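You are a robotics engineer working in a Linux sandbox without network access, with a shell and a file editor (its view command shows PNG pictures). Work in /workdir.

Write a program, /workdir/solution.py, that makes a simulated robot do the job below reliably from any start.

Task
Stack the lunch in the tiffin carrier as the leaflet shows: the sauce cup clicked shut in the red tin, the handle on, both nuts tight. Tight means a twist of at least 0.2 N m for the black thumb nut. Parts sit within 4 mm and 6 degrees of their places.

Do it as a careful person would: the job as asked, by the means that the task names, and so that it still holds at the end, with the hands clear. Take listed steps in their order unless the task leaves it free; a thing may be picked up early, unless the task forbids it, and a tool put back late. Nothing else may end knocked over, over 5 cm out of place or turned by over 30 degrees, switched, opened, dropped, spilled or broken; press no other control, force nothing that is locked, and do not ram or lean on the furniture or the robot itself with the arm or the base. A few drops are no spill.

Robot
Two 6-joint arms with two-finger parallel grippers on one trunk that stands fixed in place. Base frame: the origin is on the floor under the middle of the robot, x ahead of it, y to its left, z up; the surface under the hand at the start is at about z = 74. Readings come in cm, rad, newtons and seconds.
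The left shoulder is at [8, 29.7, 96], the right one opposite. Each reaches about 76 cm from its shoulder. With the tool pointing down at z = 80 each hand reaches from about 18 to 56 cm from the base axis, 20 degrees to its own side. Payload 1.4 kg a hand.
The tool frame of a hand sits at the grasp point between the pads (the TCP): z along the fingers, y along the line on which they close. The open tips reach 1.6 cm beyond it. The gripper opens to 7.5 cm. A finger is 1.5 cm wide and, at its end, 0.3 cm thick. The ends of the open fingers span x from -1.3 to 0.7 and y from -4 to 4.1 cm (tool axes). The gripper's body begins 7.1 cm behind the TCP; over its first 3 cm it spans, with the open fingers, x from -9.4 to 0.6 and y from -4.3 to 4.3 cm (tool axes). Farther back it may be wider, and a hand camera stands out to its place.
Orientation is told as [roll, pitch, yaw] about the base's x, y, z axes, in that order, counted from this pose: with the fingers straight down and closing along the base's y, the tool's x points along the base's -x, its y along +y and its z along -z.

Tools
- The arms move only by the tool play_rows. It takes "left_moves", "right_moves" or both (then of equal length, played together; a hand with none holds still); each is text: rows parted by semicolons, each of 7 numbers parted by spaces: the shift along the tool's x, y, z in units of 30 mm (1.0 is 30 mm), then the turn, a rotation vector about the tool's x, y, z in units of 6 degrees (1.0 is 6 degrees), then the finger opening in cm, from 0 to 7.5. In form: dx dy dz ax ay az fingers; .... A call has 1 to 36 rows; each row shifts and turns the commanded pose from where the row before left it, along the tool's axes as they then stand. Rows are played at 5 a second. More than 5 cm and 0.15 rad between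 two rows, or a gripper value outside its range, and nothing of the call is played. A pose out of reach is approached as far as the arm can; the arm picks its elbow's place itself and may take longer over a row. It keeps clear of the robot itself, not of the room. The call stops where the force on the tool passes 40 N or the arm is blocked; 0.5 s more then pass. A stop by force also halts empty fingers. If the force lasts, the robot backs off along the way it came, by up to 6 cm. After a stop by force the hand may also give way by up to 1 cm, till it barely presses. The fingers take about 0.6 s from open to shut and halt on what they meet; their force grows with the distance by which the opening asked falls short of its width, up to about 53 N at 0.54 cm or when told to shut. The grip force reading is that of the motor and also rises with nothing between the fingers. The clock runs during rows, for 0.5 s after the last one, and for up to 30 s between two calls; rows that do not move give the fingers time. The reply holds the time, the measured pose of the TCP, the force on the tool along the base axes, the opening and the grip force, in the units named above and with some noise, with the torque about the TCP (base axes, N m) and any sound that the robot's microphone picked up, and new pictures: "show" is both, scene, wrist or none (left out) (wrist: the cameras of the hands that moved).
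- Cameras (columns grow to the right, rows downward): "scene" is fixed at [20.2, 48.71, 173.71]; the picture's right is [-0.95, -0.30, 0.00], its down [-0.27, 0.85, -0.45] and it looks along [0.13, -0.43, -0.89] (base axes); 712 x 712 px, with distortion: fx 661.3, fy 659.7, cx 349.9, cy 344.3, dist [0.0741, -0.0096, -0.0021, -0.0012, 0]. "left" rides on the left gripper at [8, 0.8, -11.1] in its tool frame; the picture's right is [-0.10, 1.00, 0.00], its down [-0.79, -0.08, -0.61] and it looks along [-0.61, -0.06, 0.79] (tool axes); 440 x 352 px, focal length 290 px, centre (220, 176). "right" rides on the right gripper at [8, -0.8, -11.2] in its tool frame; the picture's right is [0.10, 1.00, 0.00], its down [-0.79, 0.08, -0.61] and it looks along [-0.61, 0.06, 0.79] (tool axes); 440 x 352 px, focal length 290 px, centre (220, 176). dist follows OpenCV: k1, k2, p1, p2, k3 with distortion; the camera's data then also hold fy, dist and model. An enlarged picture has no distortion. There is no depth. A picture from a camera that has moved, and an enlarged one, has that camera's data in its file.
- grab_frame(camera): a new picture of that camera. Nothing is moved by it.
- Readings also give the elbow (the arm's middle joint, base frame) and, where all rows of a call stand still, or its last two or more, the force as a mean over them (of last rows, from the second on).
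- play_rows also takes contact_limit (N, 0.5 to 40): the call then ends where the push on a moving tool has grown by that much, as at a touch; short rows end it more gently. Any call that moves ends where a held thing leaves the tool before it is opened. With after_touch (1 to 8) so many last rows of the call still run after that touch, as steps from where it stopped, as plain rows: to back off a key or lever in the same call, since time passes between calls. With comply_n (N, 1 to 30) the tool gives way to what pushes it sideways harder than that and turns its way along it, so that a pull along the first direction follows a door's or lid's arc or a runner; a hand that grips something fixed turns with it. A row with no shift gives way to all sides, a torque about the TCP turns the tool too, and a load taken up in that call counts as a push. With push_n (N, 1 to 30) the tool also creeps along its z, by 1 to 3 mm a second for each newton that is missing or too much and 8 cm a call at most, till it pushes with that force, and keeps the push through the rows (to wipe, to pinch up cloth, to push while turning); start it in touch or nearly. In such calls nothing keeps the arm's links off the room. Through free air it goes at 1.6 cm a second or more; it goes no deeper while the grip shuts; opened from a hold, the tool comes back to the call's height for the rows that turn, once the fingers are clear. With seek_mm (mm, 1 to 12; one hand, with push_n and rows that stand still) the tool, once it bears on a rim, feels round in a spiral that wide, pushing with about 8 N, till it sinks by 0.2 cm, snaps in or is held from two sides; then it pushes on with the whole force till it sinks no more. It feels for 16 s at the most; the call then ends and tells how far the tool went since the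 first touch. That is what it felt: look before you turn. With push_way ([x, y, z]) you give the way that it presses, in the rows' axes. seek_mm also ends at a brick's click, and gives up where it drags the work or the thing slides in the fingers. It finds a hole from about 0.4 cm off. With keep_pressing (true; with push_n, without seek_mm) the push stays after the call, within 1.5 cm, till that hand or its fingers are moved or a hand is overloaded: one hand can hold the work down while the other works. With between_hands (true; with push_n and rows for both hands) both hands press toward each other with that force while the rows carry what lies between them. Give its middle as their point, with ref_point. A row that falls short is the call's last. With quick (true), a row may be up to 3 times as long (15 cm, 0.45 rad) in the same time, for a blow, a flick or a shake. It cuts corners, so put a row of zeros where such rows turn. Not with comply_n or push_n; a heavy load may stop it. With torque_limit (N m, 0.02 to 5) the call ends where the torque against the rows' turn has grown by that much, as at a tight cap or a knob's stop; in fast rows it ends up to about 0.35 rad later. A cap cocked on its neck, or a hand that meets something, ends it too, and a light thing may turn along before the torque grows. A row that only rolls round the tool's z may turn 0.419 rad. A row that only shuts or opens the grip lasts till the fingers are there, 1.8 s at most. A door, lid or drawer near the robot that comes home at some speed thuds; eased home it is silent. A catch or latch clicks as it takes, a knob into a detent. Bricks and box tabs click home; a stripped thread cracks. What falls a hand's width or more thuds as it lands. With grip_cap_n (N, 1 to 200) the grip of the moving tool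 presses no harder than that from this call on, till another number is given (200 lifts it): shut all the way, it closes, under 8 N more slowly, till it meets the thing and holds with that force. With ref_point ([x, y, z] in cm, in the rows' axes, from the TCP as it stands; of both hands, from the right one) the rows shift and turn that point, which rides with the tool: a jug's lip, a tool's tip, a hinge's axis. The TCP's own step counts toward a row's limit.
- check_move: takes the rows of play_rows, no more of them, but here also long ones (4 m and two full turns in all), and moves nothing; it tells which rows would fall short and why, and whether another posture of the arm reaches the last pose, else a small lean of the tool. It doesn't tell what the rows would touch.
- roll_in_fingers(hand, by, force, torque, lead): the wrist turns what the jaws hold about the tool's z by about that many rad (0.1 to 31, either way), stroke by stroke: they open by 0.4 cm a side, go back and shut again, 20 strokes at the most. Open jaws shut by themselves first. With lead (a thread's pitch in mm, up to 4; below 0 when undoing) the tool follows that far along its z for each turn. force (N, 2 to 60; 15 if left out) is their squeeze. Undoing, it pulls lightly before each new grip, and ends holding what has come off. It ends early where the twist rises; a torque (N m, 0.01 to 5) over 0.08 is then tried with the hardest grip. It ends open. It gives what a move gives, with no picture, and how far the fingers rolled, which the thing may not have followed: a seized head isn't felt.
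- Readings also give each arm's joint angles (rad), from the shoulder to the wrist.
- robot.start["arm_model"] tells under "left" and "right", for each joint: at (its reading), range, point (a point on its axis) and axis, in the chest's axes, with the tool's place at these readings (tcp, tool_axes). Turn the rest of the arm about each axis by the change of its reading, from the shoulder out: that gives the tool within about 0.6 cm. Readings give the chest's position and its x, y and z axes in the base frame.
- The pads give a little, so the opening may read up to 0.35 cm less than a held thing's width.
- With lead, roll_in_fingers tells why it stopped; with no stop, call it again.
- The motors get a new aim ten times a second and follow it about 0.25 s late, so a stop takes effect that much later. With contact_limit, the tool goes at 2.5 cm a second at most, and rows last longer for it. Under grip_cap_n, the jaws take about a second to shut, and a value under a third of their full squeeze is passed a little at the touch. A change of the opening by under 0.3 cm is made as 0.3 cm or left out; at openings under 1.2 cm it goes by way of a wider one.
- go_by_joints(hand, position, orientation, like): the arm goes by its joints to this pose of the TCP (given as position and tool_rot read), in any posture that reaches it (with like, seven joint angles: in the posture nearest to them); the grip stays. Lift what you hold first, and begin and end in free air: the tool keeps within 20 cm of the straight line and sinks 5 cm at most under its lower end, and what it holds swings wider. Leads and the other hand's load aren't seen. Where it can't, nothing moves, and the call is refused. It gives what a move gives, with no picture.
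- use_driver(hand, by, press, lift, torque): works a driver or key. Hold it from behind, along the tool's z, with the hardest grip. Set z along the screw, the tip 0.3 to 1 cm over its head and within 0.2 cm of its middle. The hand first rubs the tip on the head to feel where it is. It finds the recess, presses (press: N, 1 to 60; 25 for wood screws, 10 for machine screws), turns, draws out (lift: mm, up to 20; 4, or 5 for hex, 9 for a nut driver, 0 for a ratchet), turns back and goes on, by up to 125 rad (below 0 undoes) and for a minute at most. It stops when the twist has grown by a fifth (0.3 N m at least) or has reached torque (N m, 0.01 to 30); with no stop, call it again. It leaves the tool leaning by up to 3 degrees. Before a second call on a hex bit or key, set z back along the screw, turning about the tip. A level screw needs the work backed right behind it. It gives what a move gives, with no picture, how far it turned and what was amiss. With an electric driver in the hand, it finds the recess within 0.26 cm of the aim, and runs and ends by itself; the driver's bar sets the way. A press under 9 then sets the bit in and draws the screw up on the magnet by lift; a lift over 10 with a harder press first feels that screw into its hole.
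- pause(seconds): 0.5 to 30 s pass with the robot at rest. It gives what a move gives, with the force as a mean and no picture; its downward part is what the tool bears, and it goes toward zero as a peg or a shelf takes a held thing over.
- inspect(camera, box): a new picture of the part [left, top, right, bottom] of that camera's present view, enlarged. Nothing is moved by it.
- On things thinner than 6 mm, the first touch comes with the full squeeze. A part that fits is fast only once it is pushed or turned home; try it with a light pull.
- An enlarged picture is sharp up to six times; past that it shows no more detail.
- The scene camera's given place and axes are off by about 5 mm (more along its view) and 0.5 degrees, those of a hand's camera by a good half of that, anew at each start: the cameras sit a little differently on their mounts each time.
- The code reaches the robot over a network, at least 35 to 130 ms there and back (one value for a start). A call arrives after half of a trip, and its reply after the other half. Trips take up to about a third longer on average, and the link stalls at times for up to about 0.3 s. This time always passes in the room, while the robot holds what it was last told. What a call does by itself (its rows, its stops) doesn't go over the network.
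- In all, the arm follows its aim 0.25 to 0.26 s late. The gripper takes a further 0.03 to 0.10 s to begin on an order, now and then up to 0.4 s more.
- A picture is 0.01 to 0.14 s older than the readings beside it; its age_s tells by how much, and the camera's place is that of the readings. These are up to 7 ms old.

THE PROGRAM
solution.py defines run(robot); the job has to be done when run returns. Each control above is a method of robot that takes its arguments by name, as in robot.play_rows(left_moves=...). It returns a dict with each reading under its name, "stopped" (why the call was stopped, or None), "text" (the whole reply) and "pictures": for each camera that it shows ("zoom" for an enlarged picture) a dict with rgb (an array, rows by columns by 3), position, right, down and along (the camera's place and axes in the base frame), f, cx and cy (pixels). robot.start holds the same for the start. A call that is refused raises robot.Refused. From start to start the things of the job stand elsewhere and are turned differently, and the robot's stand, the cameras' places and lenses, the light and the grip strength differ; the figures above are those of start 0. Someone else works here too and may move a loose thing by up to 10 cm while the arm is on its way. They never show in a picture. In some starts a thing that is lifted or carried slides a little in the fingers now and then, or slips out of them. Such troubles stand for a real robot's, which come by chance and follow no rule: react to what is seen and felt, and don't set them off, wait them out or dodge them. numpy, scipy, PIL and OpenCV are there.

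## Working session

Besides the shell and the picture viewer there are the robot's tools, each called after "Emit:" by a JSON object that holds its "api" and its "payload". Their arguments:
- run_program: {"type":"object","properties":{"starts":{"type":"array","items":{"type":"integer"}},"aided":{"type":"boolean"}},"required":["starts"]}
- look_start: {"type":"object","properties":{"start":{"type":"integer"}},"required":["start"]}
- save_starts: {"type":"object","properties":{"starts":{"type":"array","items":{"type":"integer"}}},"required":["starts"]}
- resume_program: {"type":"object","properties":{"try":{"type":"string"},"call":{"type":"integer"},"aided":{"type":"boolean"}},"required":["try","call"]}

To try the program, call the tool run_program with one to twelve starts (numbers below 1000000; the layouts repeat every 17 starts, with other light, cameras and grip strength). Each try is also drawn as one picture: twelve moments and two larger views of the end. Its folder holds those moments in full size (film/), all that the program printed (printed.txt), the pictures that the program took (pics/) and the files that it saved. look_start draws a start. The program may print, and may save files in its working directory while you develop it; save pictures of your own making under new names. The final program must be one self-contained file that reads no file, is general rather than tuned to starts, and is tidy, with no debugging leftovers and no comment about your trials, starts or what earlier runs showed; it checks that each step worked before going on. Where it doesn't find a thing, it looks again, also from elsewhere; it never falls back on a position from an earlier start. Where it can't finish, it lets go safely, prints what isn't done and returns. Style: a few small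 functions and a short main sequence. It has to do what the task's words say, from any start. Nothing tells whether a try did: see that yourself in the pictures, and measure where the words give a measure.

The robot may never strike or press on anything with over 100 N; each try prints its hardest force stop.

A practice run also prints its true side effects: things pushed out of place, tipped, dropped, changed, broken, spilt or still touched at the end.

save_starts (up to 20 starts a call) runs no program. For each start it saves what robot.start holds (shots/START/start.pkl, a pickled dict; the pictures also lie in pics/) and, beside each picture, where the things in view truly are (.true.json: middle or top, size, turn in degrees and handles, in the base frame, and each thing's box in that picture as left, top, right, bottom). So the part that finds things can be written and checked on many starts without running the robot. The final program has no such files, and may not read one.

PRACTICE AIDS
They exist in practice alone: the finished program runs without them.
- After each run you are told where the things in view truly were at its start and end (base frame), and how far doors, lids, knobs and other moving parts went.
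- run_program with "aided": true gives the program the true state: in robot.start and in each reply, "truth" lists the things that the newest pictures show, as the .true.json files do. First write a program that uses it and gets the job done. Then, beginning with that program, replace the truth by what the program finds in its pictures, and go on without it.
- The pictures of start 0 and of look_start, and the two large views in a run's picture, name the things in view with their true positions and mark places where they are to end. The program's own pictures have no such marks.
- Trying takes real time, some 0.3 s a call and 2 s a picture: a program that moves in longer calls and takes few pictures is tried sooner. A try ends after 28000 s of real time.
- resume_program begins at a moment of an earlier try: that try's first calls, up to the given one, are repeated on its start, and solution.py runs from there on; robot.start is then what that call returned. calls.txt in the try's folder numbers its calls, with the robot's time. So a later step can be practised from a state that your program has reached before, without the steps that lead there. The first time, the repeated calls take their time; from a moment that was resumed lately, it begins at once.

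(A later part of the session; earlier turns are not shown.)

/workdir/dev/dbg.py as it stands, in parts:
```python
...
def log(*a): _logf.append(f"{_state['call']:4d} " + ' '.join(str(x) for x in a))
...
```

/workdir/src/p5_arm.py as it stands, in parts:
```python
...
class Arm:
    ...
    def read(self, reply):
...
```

Emit:
{"api": "run_program", "payload": {"starts": [52,53,54,55,57,59,60,61,62,64,66,67]}}

```text
start 52: the program ran to its end; ended at 1858 s after 806 calls; force stops 0; side effects: none; picture: runs/023_start52/film.png
truly, at the start (base frame, cm): tiffin frame middle [47.2, 0.1, 83.6], turned 179.0 degrees; yellow rice tin middle [36.9, 25.8, 76.9], turned -89.0 degrees; green adobo tin middle [50.9, 26.0, 76.9], turned -89.0 degrees; red sauce tin middle [36.8, -33.0, 76.9], turned -93.0 degrees; sauce cup middle [36.5, 41.9, 75.8], turned 104.0 degrees; tiffin lid middle [51.2, -38.3, 75.9], turned -32.0 degrees; carrying handle middle [44.5, -19.4, 78.5], turned -3.0 degrees; sauce cup lid middle [42.7, 39.4, 74.9], turned 91.0 degrees; black thumb nut middle [48.5, 39.5, 75.2], turned 91.0 degrees; black thumb nut middle [53.4, 38.2, 75.2], turned 157.0 degrees; brown tray middle [44.0, -29.4, 75.0], turned -93.0 degrees; grey tray middle [43.9, 29.9, 74.7], turned -89.0 degrees
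truly, at the end (base frame, cm): tiffin frame middle [34.4, 0.5, 83.6], turned 76.0 degrees; yellow rice tin middle [34.4, 0.5, 77.1], turned -104.0 degrees; green adobo tin middle [34.5, 0.5, 81.7], turned -104.0 degrees; red sauce tin middle [34.3, 0.5, 86.3], turned -104.0 degrees; tiffin lid middle [34.3, 0.6, 89.7], turned 14.0 degrees; carrying handle middle [34.5, 0.5, 92.5], turned 76.0 degrees; black thumb nut middle [36.1, 7.3, 92.7], turned -23.0 degrees; black thumb nut middle [32.8, -6.3, 92.7], turned 81.0 degrees; brown tray middle [44.0, -29.4, 75.0], turned -93.0 degrees; grey tray middle [43.9, 29.9, 74.7], turned -89.0 degrees
Trouble: the frame did not come along
ALL DONE []
cpu 226 calls 806

start 53: the program ran to its end; ended at 2425 s after 1160 calls; force stops 0; side effects: none; picture: runs/023_start53/film.png
truly, at the start (base frame, cm): tiffin frame middle [47.7, -17.1, 83.6], turned 77.0 degrees; yellow rice tin middle [39.0, 9.2, 76.9], turned -83.0 degrees; green adobo tin middle [52.9, 10.9, 76.9], turned -83.0 degrees; red sauce tin middle [38.0, -51.9, 76.9], turned -87.0 degrees; sauce cup middle [35.3, 22.3, 75.8], turned 97.0 degrees; tiffin lid middle [52.4, -50.6, 75.9], turned 103.0 degrees; carrying handle middle [42.2, -37.6, 78.5], turned 13.0 degrees; sauce cup lid middle [43.3, 23.3, 74.9], turned 97.0 degrees; black thumb nut middle [49.0, 24.0, 75.2], turned 97.0 degrees; black thumb nut middle [55.3, 25.3, 75.2], turned 124.0 degrees; brown tray middle [44.5, -47.3, 75.0], turned -77.0 degrees; grey tray middle [45.4, 14.0, 74.7], turned -83.0 degrees
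truly, at the end (base frame, cm): tiffin frame middle [32.0, -12.4, 83.6], turned 104.0 degrees; yellow rice tin middle [31.9, -12.5, 77.1], turned -76.0 degrees; green adobo tin middle [31.9, -12.4, 81.7], turned -76.0 degrees; red sauce tin middle [32.0, -12.4, 86.3], turned 104.0 degrees; sauce cup middle [32.0, -12.4, 85.9], turned 111.0 degrees; tiffin lid middle [32.0, -12.3, 89.7], turned 162.0 degrees; carrying handle middle [32.1, -12.5, 92.5], turned 104.0 degrees; sauce cup lid middle [32.0, -12.4, 87.1], turned -24.0 degrees; black thumb nut middle [30.3, -5.7, 92.7], turned -12.0 degrees; black thumb nut middle [33.7, -19.2, 92.7], turned 83.0 degrees; brown tray middle [44.5, -47.3, 75.0], turned -77.0 degrees
Trouble: the green tin could not be lined up
Trouble: the red tin was caught on its way down
Trouble: the cup is not where it was
ALL DONE []
cpu 360 calls 1160

start 54: the program ran to its end; ended at 2356 s after 1069 calls; force stops 0; side effects: none; picture: runs/023_start54/film.png
truly, at the start (base frame, cm): tiffin frame middle [37.0, -18.9, 83.6], turned 68.0 degrees; yellow rice tin middle [30.4, 5.3, 76.9], turned -88.0 degrees; green adobo tin middle [44.4, 5.8, 76.9], turned -88.0 degrees; red sauce tin middle [31.8, -56.9, 76.9], turned -103.0 degrees; sauce cup middle [27.9, 18.8, 75.8], turned 92.0 degrees; tiffin lid middle [46.2, -57.6, 75.9], turned -171.0 degrees; carrying handle middle [41.7, -44.7, 78.5], turned -13.0 degrees; sauce cup lid middle [35.9, 19.0, 74.9], turned 92.0 degrees; black thumb nut middle [41.7, 19.3, 75.2], turned 92.0 degrees; black thumb nut middle [46.2, 18.1, 75.2], turned -47.0 degrees; grey tray middle [37.2, 9.6, 74.7], turned -88.0 degrees; leaflet middle [70.7, -21.0, 87.3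], turned -92.0 degrees; brown tray middle [39.5, -54.5, 75.0], turned -103.0 degrees
truly, at the end (base frame, cm): tiffin frame middle [32.8, -15.5, 83.6], turned 82.0 degrees; yellow rice tin middle [32.8, -15.5, 77.1], turned -98.0 degrees; green adobo tin middle [32.7, -15.6, 81.7], turned -99.0 degrees; red sauce tin middle [32.8, -15.5, 86.3], turned -99.0 degrees; tiffin lid middle [32.8, -15.6, 89.7], turned -120.0 degrees; carrying handle middle [32.8, -15.4, 92.5], turned 82.0 degrees; sauce cup lid middle [32.9, -15.6, 87.1], turned 114.0 degrees; black thumb nut middle [33.8, -8.6, 92.7], turned -59.0 degrees; black thumb nut middle [31.8, -22.4, 92.7], turned -74.0 degrees; brown tray middle [39.5, -54.5, 75.0], turned -103.0 degrees
Trouble: the yellow tin could not be lined up
Trouble: the lid is not where it was
ALL DONE []
cpu 344 calls 1069

start 55: the program ran to its end; ended at 2034 s after 925 calls; force stops 0; side effects: none; picture: runs/023_start55/film.png
truly, at the start (base frame, cm): tiffin frame middle [34.9, -14.7, 83.6], turned -49.0 degrees; yellow rice tin middle [30.3, 11.0, 76.9], turned -90.0 degrees; green adobo tin middle [44.3, 11.0, 76.9], turned -90.0 degrees; red sauce tin middle [34.4, -52.2, 76.9], turned -94.0 degrees; sauce cup middle [28.3, 24.5, 75.8], turned 90.0 degrees; tiffin lid middle [48.4, -54.1, 75.9], turned 86.0 degrees; carrying handle middle [42.3, -38.7, 78.5], turned -4.0 degrees; sauce cup lid middle [36.3, 24.5, 74.9], turned 90.0 degrees; black thumb nut middle [42.1, 24.5, 75.2], turned 90.0 degrees; black thumb nut middle [47.6, 24.5, 75.2], turned 90.0 degrees; grey tray middle [37.3, 15.0, 74.7], turned -90.0 degrees; leaflet middle [72.3, -23.8, 87.3], turned -81.0 degrees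; brown tray middle [41.7, -48.7, 75.0], turned -94.0 degrees
truly, at the end (base frame, cm): tiffin frame middle [32.3, -9.7, 83.6], turned -67.0 degrees; yellow rice tin middle [32.3, -9.7, 77.1], turned -67.0 degrees; green adobo tin middle [32.3, -9.8, 81.7], turned -67.0 degrees; red sauce tin middle [32.3, -9.6, 86.3], turned -67.0 degrees; tiffin lid middle [32.3, -9.5, 89.7], turned 154.0 degrees; carrying handle middle [32.2, -9.7, 92.5], turned -67.0 degrees; black thumb nut middle [29.6, -3.3, 92.7], turned -10.0 degrees; black thumb nut middle [35.1, -16.1, 92.7], turned -65.0 degrees; brown tray middle [41.7, -48.7, 75.0], turned -94.0 degrees
ALL DONE []
cpu 259 calls 925

start 57: the program ran to its end; ended at 2210 s after 1032 calls; force stops 0; side effects: none; picture: runs/023_start57/film.png
truly, at the start (base frame, cm): tiffin frame middle [48.9, -1.0, 83.6], turned 66.0 degrees; yellow rice tin middle [40.0, 23.5, 76.9], turned -90.0 degrees; green adobo tin middle [54.0, 23.6, 76.9], turned -90.0 degrees; red sauce tin middle [41.8, -37.6, 76.9], turned -94.0 degrees; sauce cup middle [38.0, 37.0, 75.8], turned 90.0 degrees; tiffin lid middle [55.7, -39.5, 75.9], turned 86.0 degrees; carrying handle middle [49.7, -24.1, 78.5], turned -4.0 degrees; sauce cup lid middle [46.0, 37.0, 74.9], turned 90.0 degrees; black thumb nut middle [51.8, 37.1, 75.2], turned 90.0 degrees; black thumb nut middle [57.3, 37.1, 75.2], turned 90.0 degrees; brown tray middle [49.0, -34.1, 75.0], turned -94.0 degrees; grey tray middle [47.0, 27.5, 74.7], turned -90.0 degrees
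truly, at the end (base frame, cm): tiffin frame middle [39.0, 0.4, 83.6], turned 75.0 degrees; yellow rice tin middle [38.9, 0.5, 77.1], turned -105.0 degrees; green adobo tin middle [39.0, 0.4, 81.7], turned -105.0 degrees; red sauce tin middle [38.9, 0.3, 86.3], turned -105.0 degrees; sauce cup middle [39.0, 0.3, 85.9], turned 120.0 degrees; tiffin lid middle [38.9, 0.3, 89.7], turned 102.0 degrees; carrying handle middle [39.0, 0.4, 92.5], turned 75.0 degrees; black thumb nut middle [40.7, 7.2, 92.7], turned -15.0 degrees; black thumb nut middle [37.2, -6.4, 92.7], turned -7.0 degrees; brown tray middle [49.0, -34.1, 75.0], turned -94.0 degrees; grey tray middle [47.0, 27.5, 74.7], turned -90.0 degrees
Trouble: the red tin is not where it was
Trouble: stopped in row 5 (right hand): the held thing left the tool; the commanded pose is now the measured one
ALL DONE []
cpu 303 calls 1032

start 59: the program ran to its end; ended at 2036 s after 994 calls; force stops 0; side effects: none; picture: runs/023_start59/film.png
truly, at the start (base frame, cm): tiffin frame middle [48.4, -13.8, 83.6], turned 120.0 degrees; yellow rice tin middle [37.4, 16.6, 76.9], turned -91.0 degrees; green adobo tin middle [51.4, 16.4, 76.9], turned -91.0 degrees; red sauce tin middle [35.7, -45.8, 76.9], turned -97.0 degrees; sauce cup middle [35.5, 30.1, 75.8], turned 89.0 degrees; tiffin lid middle [50.1, -43.4, 75.9], turned -180.0 degrees; carrying handle middle [44.4, -32.8, 78.5], turned -7.0 degrees; sauce cup lid middle [43.6, 32.0, 74.9], turned -4.0 degrees; black thumb nut middle [49.3, 31.6, 75.2], turned -29.0 degrees; black thumb nut middle [56.3, 29.0, 75.2], turned -167.0 degrees; brown tray middle [43.2, -42.8, 75.0], turned -97.0 degrees; grey tray middle [44.4,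 20.5, 74.7], turned -91.0 degrees
truly, at the end (base frame, cm): tiffin frame middle [32.9, -7.8, 83.6], turned 132.0 degrees; yellow rice tin middle [33.0, -7.8, 77.1], turned -48.0 degrees; green adobo tin middle [32.9, -7.8, 81.7], turned 132.0 degrees; red sauce tin middle [33.0, -7.7, 86.3], turned 132.0 degrees; sauce cup middle [33.0, -7.8, 85.9], turned -96.0 degrees; tiffin lid middle [32.9, -7.6, 89.7], turned -123.0 degrees; carrying handle middle [32.9, -7.8, 92.5], turned -48.0 degrees; black thumb nut middle [28.3, -2.6, 92.7], turned -93.0 degrees; black thumb nut middle [37.6, -13.0, 92.7], turned 112.0 degrees; brown tray middle [43.2, -42.8, 75.0], turned -97.0 degrees
Trouble: the grey tray is not to be seen
ALL DONE []
cpu 251 calls 994

start 60: the program ran to its end; ended at 2235 s after 992 calls; force stops 0; side effects: none; picture: runs/023_start60/film.png
truly, at the start (base frame, cm): tiffin frame middle [53.0, -6.7, 83.6], turned 6.0 degrees; yellow rice tin middle [39.4, 18.5, 76.9], turned -91.0 degrees; green adobo tin middle [53.4, 18.3, 76.9], turned -91.0 degrees; red sauce tin middle [44.0, -43.8, 76.9], turned -84.0 degrees; sauce cup middle [38.3, 33.1, 75.8], turned -81.0 degrees; tiffin lid middle [58.9, -46.1, 75.9], turned 172.0 degrees; carrying handle middle [49.5, -29.1, 78.5], turned 6.0 degrees; sauce cup lid middle [45.6, 31.9, 74.9], turned 89.0 degrees; black thumb nut middle [51.8, 34.2, 75.2], turned 40.0 degrees; black thumb nut middle [57.0, 33.3, 75.2], turned 50.0 degrees; grey tray middle [46.4, 22.4, 74.7], turned -91.0 degrees; brown tray middle [50.6, -39.0, 75.0], turned -84.0 degrees
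truly, at the end (base frame, cm): tiffin frame middle [37.2, -1.4, 83.6], turned -76.0 degrees; yellow rice tin middle [37.2, -1.3, 77.1], turned -77.0 degrees; green adobo tin middle [37.3, -1.4, 81.7], turned -76.0 degrees; red sauce tin middle [37.3, -1.4, 86.3], turned 103.0 degrees; tiffin lid middle [37.3, -1.3, 89.7], turned -142.0 degrees; carrying handle middle [37.3, -1.4, 92.5], turned 103.0 degrees; black thumb nut middle [35.6, 5.4, 92.7], turned -136.0 degrees; black thumb nut middle [38.9, -8.2, 92.7], turned -132.0 degrees; brown tray middle [50.6, -39.0, 75.0], turned -84.0 degrees
Trouble: stopped in row 5 (left hand): the held thing left the tool; the commanded pose is now the measured one
Trouble: stopped in row 10 (right hand): the held thing left the tool; the commanded pose is now the measured one
Trouble: the red tin could not be lined up
ALL DONE []
cpu 282 calls 992

start 61: the program ran to its end; ended at 1963 s after 912 calls; force stops 0; side effects: none; picture: runs/023_start61/film.png
truly, at the start (base frame, cm): tiffin frame middle [50.2, -2.5, 83.6], turned -41.0 degrees; yellow rice tin middle [35.4, 21.5, 76.9], turned -95.0 degrees; green adobo tin middle [49.3, 20.1, 76.9], turned -95.0 degrees; red sauce tin middle [35.3, -42.5, 76.9], turned -88.0 degrees; sauce cup middle [32.4, 35.0, 75.8], turned 108.0 degrees; tiffin lid middle [49.0, -40.6, 75.9], turned 90.0 degrees; carrying handle middle [42.1, -25.6, 78.5], turned 0.0 degrees; sauce cup lid middle [45.9, 33.5, 74.9], turned 139.0 degrees; black thumb nut middle [51.7, 31.5, 75.2], turned 169.0 degrees; black thumb nut middle [56.5, 33.2, 75.2], turned -70.0 degrees; brown tray middle [42.0, -35.6, 75.0], turned -90.0 degrees; grey tray middle [42.7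, 24.8, 74.7], turned -95.0 degrees
truly, at the end (base frame, cm): tiffin frame middle [36.0, 0.8, 83.6], turned -84.0 degrees; yellow rice tin middle [35.9, 0.7, 77.1], turned -84.0 degrees; green adobo tin middle [36.0, 0.7, 81.7], turned -84.0 degrees; red sauce tin middle [36.0, 0.7, 86.3], turned 96.0 degrees; tiffin lid middle [36.0, 0.6, 89.7], turned 140.0 degrees; carrying handle middle [36.0, 0.8, 92.5], turned 96.0 degrees; black thumb nut middle [35.2, 7.7, 92.7], turned 105.0 degrees; black thumb nut middle [36.8, -6.2, 92.7], turned -157.0 degrees; brown tray middle [42.0, -35.6, 75.0], turned -90.0 degrees; grey tray middle [42.7, 24.8, 74.7], turned -95.0 degrees
Trouble: the second nut is not where it was
ALL DONE []
cpu 247 calls 912

start 62: the program ran to its end; ended at 2146 s after 1029 calls; force stops 0; side effects: none; picture: runs/023_start62/film.png
truly, at the start (base frame, cm): tiffin frame middle [45.3, -14.9, 83.6], turned -60.0 degrees; yellow rice tin middle [43.0, 10.1, 76.9], turned -90.0 degrees; green adobo tin middle [57.0, 10.0, 76.9], turned -90.0 degrees; red sauce tin middle [39.1, -52.9, 76.9], turned 157.0 degrees; sauce cup middle [41.1, 23.6, 75.8], turned 90.0 degrees; tiffin lid middle [54.7, -54.5, 75.9], turned 77.0 degrees; carrying handle middle [51.4, -38.3, 78.5], turned -13.0 degrees; sauce cup lid middle [49.1, 23.6, 74.9], turned 90.0 degrees; black thumb nut middle [57.3, 26.8, 75.2], turned 174.0 degrees; black thumb nut middle [60.0, 22.5, 75.2], turned 122.0 degrees
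truly, at the end (base frame, cm): tiffin frame middle [38.5, -12.0, 83.6], turned -60.0 degrees; yellow rice tin middle [38.5, -12.1, 77.1], turned -60.0 degrees; green adobo tin middle [38.4, -12.0, 81.7], turned -60.0 degrees; red sauce tin middle [38.5, -12.1, 86.3], turned -60.0 degrees; tiffin lid middle [38.5, -12.0, 89.7], turned 135.0 degrees; carrying handle middle [38.5, -12.1, 92.5], turned -61.0 degrees; black thumb nut middle [42.0, -18.1, 92.7], turned -97.0 degrees; black thumb nut middle [34.9, -6.0, 92.7], turned -5.0 degrees; brown tray middle [49.1, -48.0, 75.0], turned -104.0 degrees
ALL DONE []
cpu 272 calls 1029

start 64: the program ran to its end; ended at 2113 s after 1012 calls; force stops 0; side effects: none; picture: runs/023_start64/film.png
truly, at the start (base frame, cm): tiffin frame middle [44.3, -15.5, 83.6], turned 114.0 degrees; yellow rice tin middle [35.4, 10.5, 76.9], turned -88.0 degrees; green adobo tin middle [49.4, 11.1, 76.9], turned -88.0 degrees; red sauce tin middle [36.3, -49.2, 76.9], turned -91.0 degrees; sauce cup middle [33.1, 26.4, 75.8], turned 156.0 degrees; tiffin lid middle [50.3, -50.5, 75.9], turned 89.0 degrees; carrying handle middle [43.6, -35.4, 78.5], turned -1.0 degrees; sauce cup lid middle [40.9, 24.3, 74.9], turned 92.0 degrees; black thumb nut middle [46.7, 24.5, 75.2], turned 92.0 degrees; black thumb nut middle [52.2, 24.8, 75.2], turned 92.0 degrees; grey tray middle [42.3, 14.8, 74.7], turned -88.0 degrees; brown tray middle [43.4, -45.4, 75.0], turned -91.0 degrees
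truly, at the end (base frame, cm): tiffin frame middle [32.9, -10.2, 83.6], turned 119.0 degrees; yellow rice tin middle [32.8, -10.2, 77.1], turned -61.0 degrees; green adobo tin middle [32.8, -10.2, 81.7], turned -61.0 degrees; red sauce tin middle [32.8, -10.2, 86.3], turned 119.0 degrees; tiffin lid middle [32.7, -10.2, 89.7], turned 147.0 degrees; carrying handle middle [32.8, -10.3, 92.5], turned -61.0 degrees; black thumb nut middle [29.5, -4.1, 92.7], turned -54.0 degrees; black thumb nut middle [36.3, -16.3, 92.7], turned -34.0 degrees; brown tray middle [43.4, -45.4, 75.0], turned -91.0 degrees
Trouble: the green tin could not be lined up
ALL DONE []
cpu 262 calls 1012

start 66: the program ran to its end; ended at 2057 s after 968 calls; force stops 0; side effects: none; picture: runs/023_start66/film.png
truly, at the start (base frame, cm): tiffin frame middle [29.2, -8.1, 83.6], turned 115.0 degrees; yellow rice tin middle [28.5, 19.8, 76.9], turned -94.0 degrees; green adobo tin middle [41.8, 19.7, 76.9], turned -87.0 degrees; red sauce tin middle [25.3, -42.2, 76.9], turned -90.0 degrees; sauce cup middle [25.8, 33.1, 75.8], turned 102.0 degrees; tiffin lid middle [40.6, -37.8, 75.9], turned -110.0 degrees; carrying handle middle [32.4, -28.2, 78.5], turned 0.0 degrees; sauce cup lid middle [33.2, 32.9, 74.9], turned 93.0 degrees; black thumb nut middle [39.0, 33.1, 75.2], turned 93.0 degrees; black thumb nut middle [47.0, 34.5, 75.2], turned -69.0 degrees; brown tray middle [32.3, -38.2, 75.0], turned -90.0 degrees; grey tray middle [34.6, 23.4, 74.7], turned -87.0 degrees
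truly, at the end (base frame, cm): tiffin frame middle [33.0, -4.1, 83.6], turned 116.0 degrees; yellow rice tin middle [32.9, -4.1, 77.1], turned -64.0 degrees; green adobo tin middle [33.0, -4.2, 81.7], turned -64.0 degrees; red sauce tin middle [33.0, -4.2, 86.3], turned 116.0 degrees; tiffin lid middle [33.0, -4.3, 89.7], turned -54.0 degrees; carrying handle middle [33.0, -4.1, 92.5], turned -64.0 degrees; black thumb nut middle [29.9, 2.2, 92.7], turned 19.0 degrees; black thumb nut middle [36.1, -10.4, 92.7], turned -116.0 degrees; brown tray middle [32.3, -38.2, 75.0], turned -90.0 degrees; grey tray middle [34.6, 23.4, 74.7], turned -88.0 degrees
Trouble: the first nut was caught on its way down
ALL DONE []
cpu 264 calls 968

start 67: the program ran to its end; ended at 2201 s after 1011 calls; force stops 0; side effects: none; picture: runs/023_start67/film.png
truly, at the start (base frame, cm): tiffin frame middle [48.1, -1.5, 83.6], turned -102.0 degrees; yellow rice tin middle [37.9, 23.3, 76.9], turned -81.0 degrees; green adobo tin middle [51.7, 25.5, 76.9], turned -81.0 degrees; red sauce tin middle [38.8, -35.6, 76.9], turned -96.0 degrees; sauce cup middle [35.1, 35.4, 75.8], turned 117.0 degrees; tiffin lid middle [52.7, -37.9, 75.9], turned 84.0 degrees; carrying handle middle [47.2, -22.3, 78.5], turned -6.0 degrees; sauce cup lid middle [41.7, 37.6, 74.9], turned 99.0 degrees; black thumb nut middle [47.4, 38.5, 75.2], turned 99.0 degrees; black thumb nut middle [51.9, 37.6, 75.2], turned 80.0 degrees; grey tray middle [44.2, 28.3, 74.7], turned -81.0 degrees; brown tray middle [46.2, -32.3, 75.0], turned -96.0 degrees
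truly, at the end (base frame, cm): tiffin frame middle [33.6, 0.3, 83.6], turned -91.0 degrees; yellow rice tin middle [33.6, 0.2, 77.1], turned -92.0 degrees; green adobo tin middle [33.6, 0.3, 81.7], turned -91.0 degrees; red sauce tin middle [33.6, 0.4, 86.3], turned -92.0 degrees; sauce cup middle [33.6, 0.3, 85.9], turned 158.0 degrees; tiffin lid middle [33.6, 0.5, 89.7], turned 157.0 degrees; carrying handle middle [33.6, 0.4, 92.5], turned 89.0 degrees; black thumb nut middle [33.8, 7.3, 92.7], turned 21.0 degrees; black thumb nut middle [33.5, -6.7, 92.7], turned -10.0 degrees; brown tray middle [46.2, -32.3, 75.0], turned -96.0 degrees; grey tray middle [44.2, 28.3, 74.7], turned -81.0 degrees
Trouble: the yellow tin was caught on its way down
Trouble: the green tin could not be lined up
Trouble: the cup has slipped
ALL DONE []
cpu 286 calls 1011
```

```bash
cd /workdir; cp -r src src_v3; for s in 52 53 54 55 57 59 60 61 62 64 66 67; do echo -n "$s: "; grep "  turn \[\|turn_nut\|turning" runs/023_start$s/log.txt | python3 -c "
import sys,re
o=[];tz=None
for l in sys.stdin:
    if 'turning' in l: o.append(' | '+l.split()[2][0]+l.split()[3]); k=0;buf=[]
    elif 'turn_nut' in l:
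        k+=1; st='True' in l; buf.append(('S' if st else '')+tz.strip())
        if st and len(buf)>1 and buf[-2][0]=='S': o.append(f'n{k} '+' '.join(buf[-4:])+(' early stops' if any(b[0]=='S' for b in buf[:-2]) else ''))
    else: tz=l.split(']')[0].split(',')[-1]
print(*o)"; done; grep -h "SHORT" runs/023_start*/log.txt | cut -c1-200 | head
```

```text
52:  | l35 n15 0.06 0.3 S0.03 S-0.1  | r35 n14 0.1 0.22 S-0.16 S-0.35
53:  | l30 n17 0.07 0.17 S-0.31 S-0.09  | r18 n27 0.14 0.22 S-0.13 S-0.36
54:  | l18 n28 0.09 0.27 S-0.18 S-0.28  | r32 n16 0.13 0.38 S-0.16 S-0.43
55:  | l33 n15 0.08 0.06 S-0.11 S-0.19  | r28 n18 0.08 0.28 S-0.31 S-0.44
57:  | l35 n15 0.04 0.26 S-0.04 S-0.26  | r35 n14 0.06 0.18 S-0.27 S-0.42
59:  | l34 n15 0.05 0.13 S-0.17 S-0.03  | r21 n24 0.16 0.4 S-0.32 S-0.3
60:  | r31 n16 0.08 0.06 S-0.02 S-0.16  | l33 n15 0.17 0.27 S-0.26 S-0.04
61:  | l33 n15 0.04 0.06 S-0.06 S-0.08  | r31 n16 0.11 0.25 S-0.25 S-0.45
62:  | l28 n18 0.09 0.07 S-0.04 S-0.09  | r25 n20 0.23 0.37 S0.01 S-0.1
64:  | l33 n15 0.06 0.11 S-0.1 S-0.11  | r24 n21 0.12 0.27 S-0.22 S-0.16
66:  | l35 n15 0.07 0.25 S0.02 S-0.03  | r23 n22 0.26 0.18 S-0.37 S-0.36
67:  | l34 n15 0.1 0.06 S-0.04 S-0.22  | r35 n14 0.07 0.15 S-0.19 S-0.45
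```

```bash
cd /workdir; cat > dev/tr.py <<'E'
import sys,re
# tr.py RUN k back : compact view of the k-th trouble
L=open(f'/workdir/runs/{sys.argv[1]}/log.txt').read().split('\n'); k=int(sys.argv[2]); back=int(sys.argv[3])
i=[j for j,l in enumerate(L) if 'TROUBLE' in l][k] if k<50 else [j for j,l in enumerate(L) if l[:4].strip() and int(l[:4])<=k][-1]
c=int(L[i][:4]); out=[]; last=None
for l in L[:i+1]:
    if not l[:4].strip() or int(l[:4])<c-back: continue
    m=re.match(r'\s*\d+\s+see (\S+) (.*) (True|False) hits (\S+) share (\S+)',l)
    if m:
        t=f"{m[2].replace(' tin','').replace('first ','1').replace('second ','2')} {m[3][0]}{m[4][1:] if m[4][0]=='0' else '1'}/{m[5][1:3] if m[5][0]=='0' else '1'}"
        if m[1]==last: out[-1]+=', '+t
        else: out.append(f'{l[:4]} {m[1]} '+t)
        last=m[1]; continue
    last=None
    if 'sight' in l: continue
    l=re.sub(r'Carry\(.*?\)','',l); l=re.sub(r'\s+',' ',l)
    if ' move ' in l: l=l.split(' err')[0]+' F'+l.split(' F')[1]
    out.append(l[:120])
print('\n'.join(out))
E
python3 dev/tr.py 023_start64 0 52 | head -70
```

```text
 131 l#60 yellow T.85/.6, frame T.84/.3
 132 r#61 frame T.75/.6, yellow T.87/.8, 1rod F.53/1, 2rod T.97/1
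 132 miss yellow tin [ 32.86 -10.09 74.63]/121 -> (0.068,0.075)
 132 > let_go left yellow tin [ 32.86 -10.09 74.63]/121 frame
 134 move l by [0. 0. 7.] F [0.0, -1.1, -2.7] w 2.38
 135 > confirm left yellow tin
 136 l#62 yellow T.91/.5, frame T.85/.2, 1rod T.92/1
 137 r#63 frame T.74/.7, yellow T.85/.9, 2rod T.92/1, 1rod T.75/.8
 137 seated yellow tin True [ 0.06 -0. -0.06] tilt 0.2
 137 CHECKPOINT step3
 137 > seat_part green tin
 137 > within_reach green tin
 141 carry_to_seat green tin [49.67 11.01 74.33]/92 -> 
 141 > post_watcher green tin
 144 l#64 frame T.97/.3, yellow T1/.3, 1rod T.95/1, 2rod T.96/1
 145 l#65 frame T.95/.3, 1rod T.94/1, 2rod T.93/1
 145 > approach right green tin [2.07 4.98 5.04]/150 2.400
 146 > go right [44.65 12.9 83.43]/-118
 149 move r by [-0.65 -0.43 -0.5 ] F [7.4, 6.8, -1.2] w 2.4
 150 move r by [0.17 0.36 0.37] F [-5.5, -6.1, 0.2] w 2.4
 151 move r by [-0.12 -0.21 -0.35] F [-0.1, 0.2, 1.5] w 2.4
 152 r#66 green T.84/.5
 153 move r by [-0.26 0.17 -1.62] F [-4.3, -3.5, 1.6] w 2.4
 154 move r by [0.19 0.19 0.1 ] F [-5.5, -6.8, 0.5] w 2.4
 155 r#67 green T.84/.5
 156 move r by [-0.07 0.01 -2.33] F [-1.0, -2.0, 1.7] w 2.4
 157 move r by [-0.07 0.05 -0.04] F [1.6, 1.4, 1.4] w 2.4
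 158 move r by [-0.03 -0.08 -0.04] F [5.7, 5.4, 2.4] w 2.4
 158 > grip right green tin
 160 move r by [0. 0. 3.] F [1.2, 1.2, -7.1] w 0.35
 160 > check_hold right green tin
 161 r#68 green T.92/.3
 161 > go right [ 27.54 -10.79 100.1 ]/-89
 162 > line_up green tin 21.200 0.250
 163 move r by [-0.02 0.38 0.13] F [-3.1, -1.9, -6.1] w 0.35
 164 r#69 green T.94/.3
 165 l#70 green T.87/.8, frame T.96/.2, 1rod T.97/1
 165 doubt 0.117
 165 miss green tin [ 32.81 -10.07 95.22]/121 -> (0.425,0.038)
 166 r#71 green T.93/.3
 167 l#72 green T.88/.8, frame T.96/.2, 1rod T.97/1
 167 doubt 0.104
 167 miss green tin [ 32.81 -10.06 95.22]/121 -> (0.427,0.035)
 168 r#73 green T.94/.3
 169 l#74 green T.87/.8, frame T.96/.2, 1rod T.97/1
 169 doubt 0.098
 169 miss green tin [ 32.81 -10.05 95.22]/121 -> (0.428,0.030)
 170 r#75 green T.93/.3
 171 l#76 green T.88/.8, frame T.96/.2, 1rod T.97/1
 171 doubt 0.094
 171 miss green tin [ 32.81 -10.04 95.22]/121 -> (0.424,0.025)
 172 r#77 green T.93/.3
 173 l#78 green T.89/.8, frame T.97/.2, 1rod T.97/1
 173 doubt 0.092
 173 miss green tin [ 32.82 -10.04 95.22]/121 -> (0.418,0.020)
 174 r#79 green T.93/.3
 175 l#80 green T.87/.8, frame T.96/.2, 1rod T.97/1
 175 doubt 0.090
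 175 miss green tin [ 32.82 -10.04 95.22]/121 -> (0.415,0.017)
 176 r#81 green T.93/.3
 177 l#82 green T.87/.8, frame T.97/.2, 1rod T.97/1
 177 doubt 0.088
 177 miss green tin [ 32.82 -10.04 95.22]/121 -> (0.413,0.015)
 178 r#83 green T.93/.3
 179 l#84 green T.88/.8, frame T.96/.2, 1rod T.97/1
 179 doubt 0.087
 179 miss green tin [ 32.82 -10.04 95.22]/121 -> (0.405,0.021)
 180 r#85 green T.93/.3
 181 l#86 green T.88/.8, frame T.94/.2, 1rod T.95/1
 181 doubt 0.085
```

```bash
cd /workdir && ls && wc -l src/*.py dev/*.py && cat build.sh
```

```text
build.sh
cp_trouble342.pkl
dev
mont.py
pics
runs
shots
solution.py
src
src_v1
src_v2
src_v3
start0
   109 src/p1_geom.py
   205 src/p2_shapes.py
   181 src/p3_view.py
   201 src/p4_world.py
   209 src/p5_arm.py
   134 src/p6_look.py
   183 src/p7_plan.py
   185 src/p8_skills.py
   206 src/p9_job.py
    37 dev/arm0.py
    49 dev/cal.py
   134 dev/dbg.py
    13 dev/ev.py
    34 dev/exp1.py
    29 dev/exp10.py
    20 dev/exp11.py
    25 dev/exp2.py
    18 dev/exp3.py
    36 dev/exp4.py
    16 dev/exp5.py
     6 dev/exp6.py
    18 dev/exp7.py
    17 dev/exp8.py
    11 dev/exp9.py
    34 dev/fingers.py
    67 dev/geo.py
    37 dev/kin.py
     8 dev/lib.py
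    13 dev/plot.py
    30 dev/refit.py
    14 dev/show.py
    76 dev/sim.py
    10 dev/simcp.py
    21 dev/strokes.py
     6 dev/sub.py
    38 dev/t_geo.py
    18 dev/t_hold.py
    19 dev/t_plan.py
    14 dev/t_start.py
    17 dev/t_sweep.py
    19 dev/tr.py
    15 dev/truth.py
   142 dev/vis.py
  2674 total
#!/bin/bash
cat /workdir/src/p*.py "$@" > /workdir/solution.py
```

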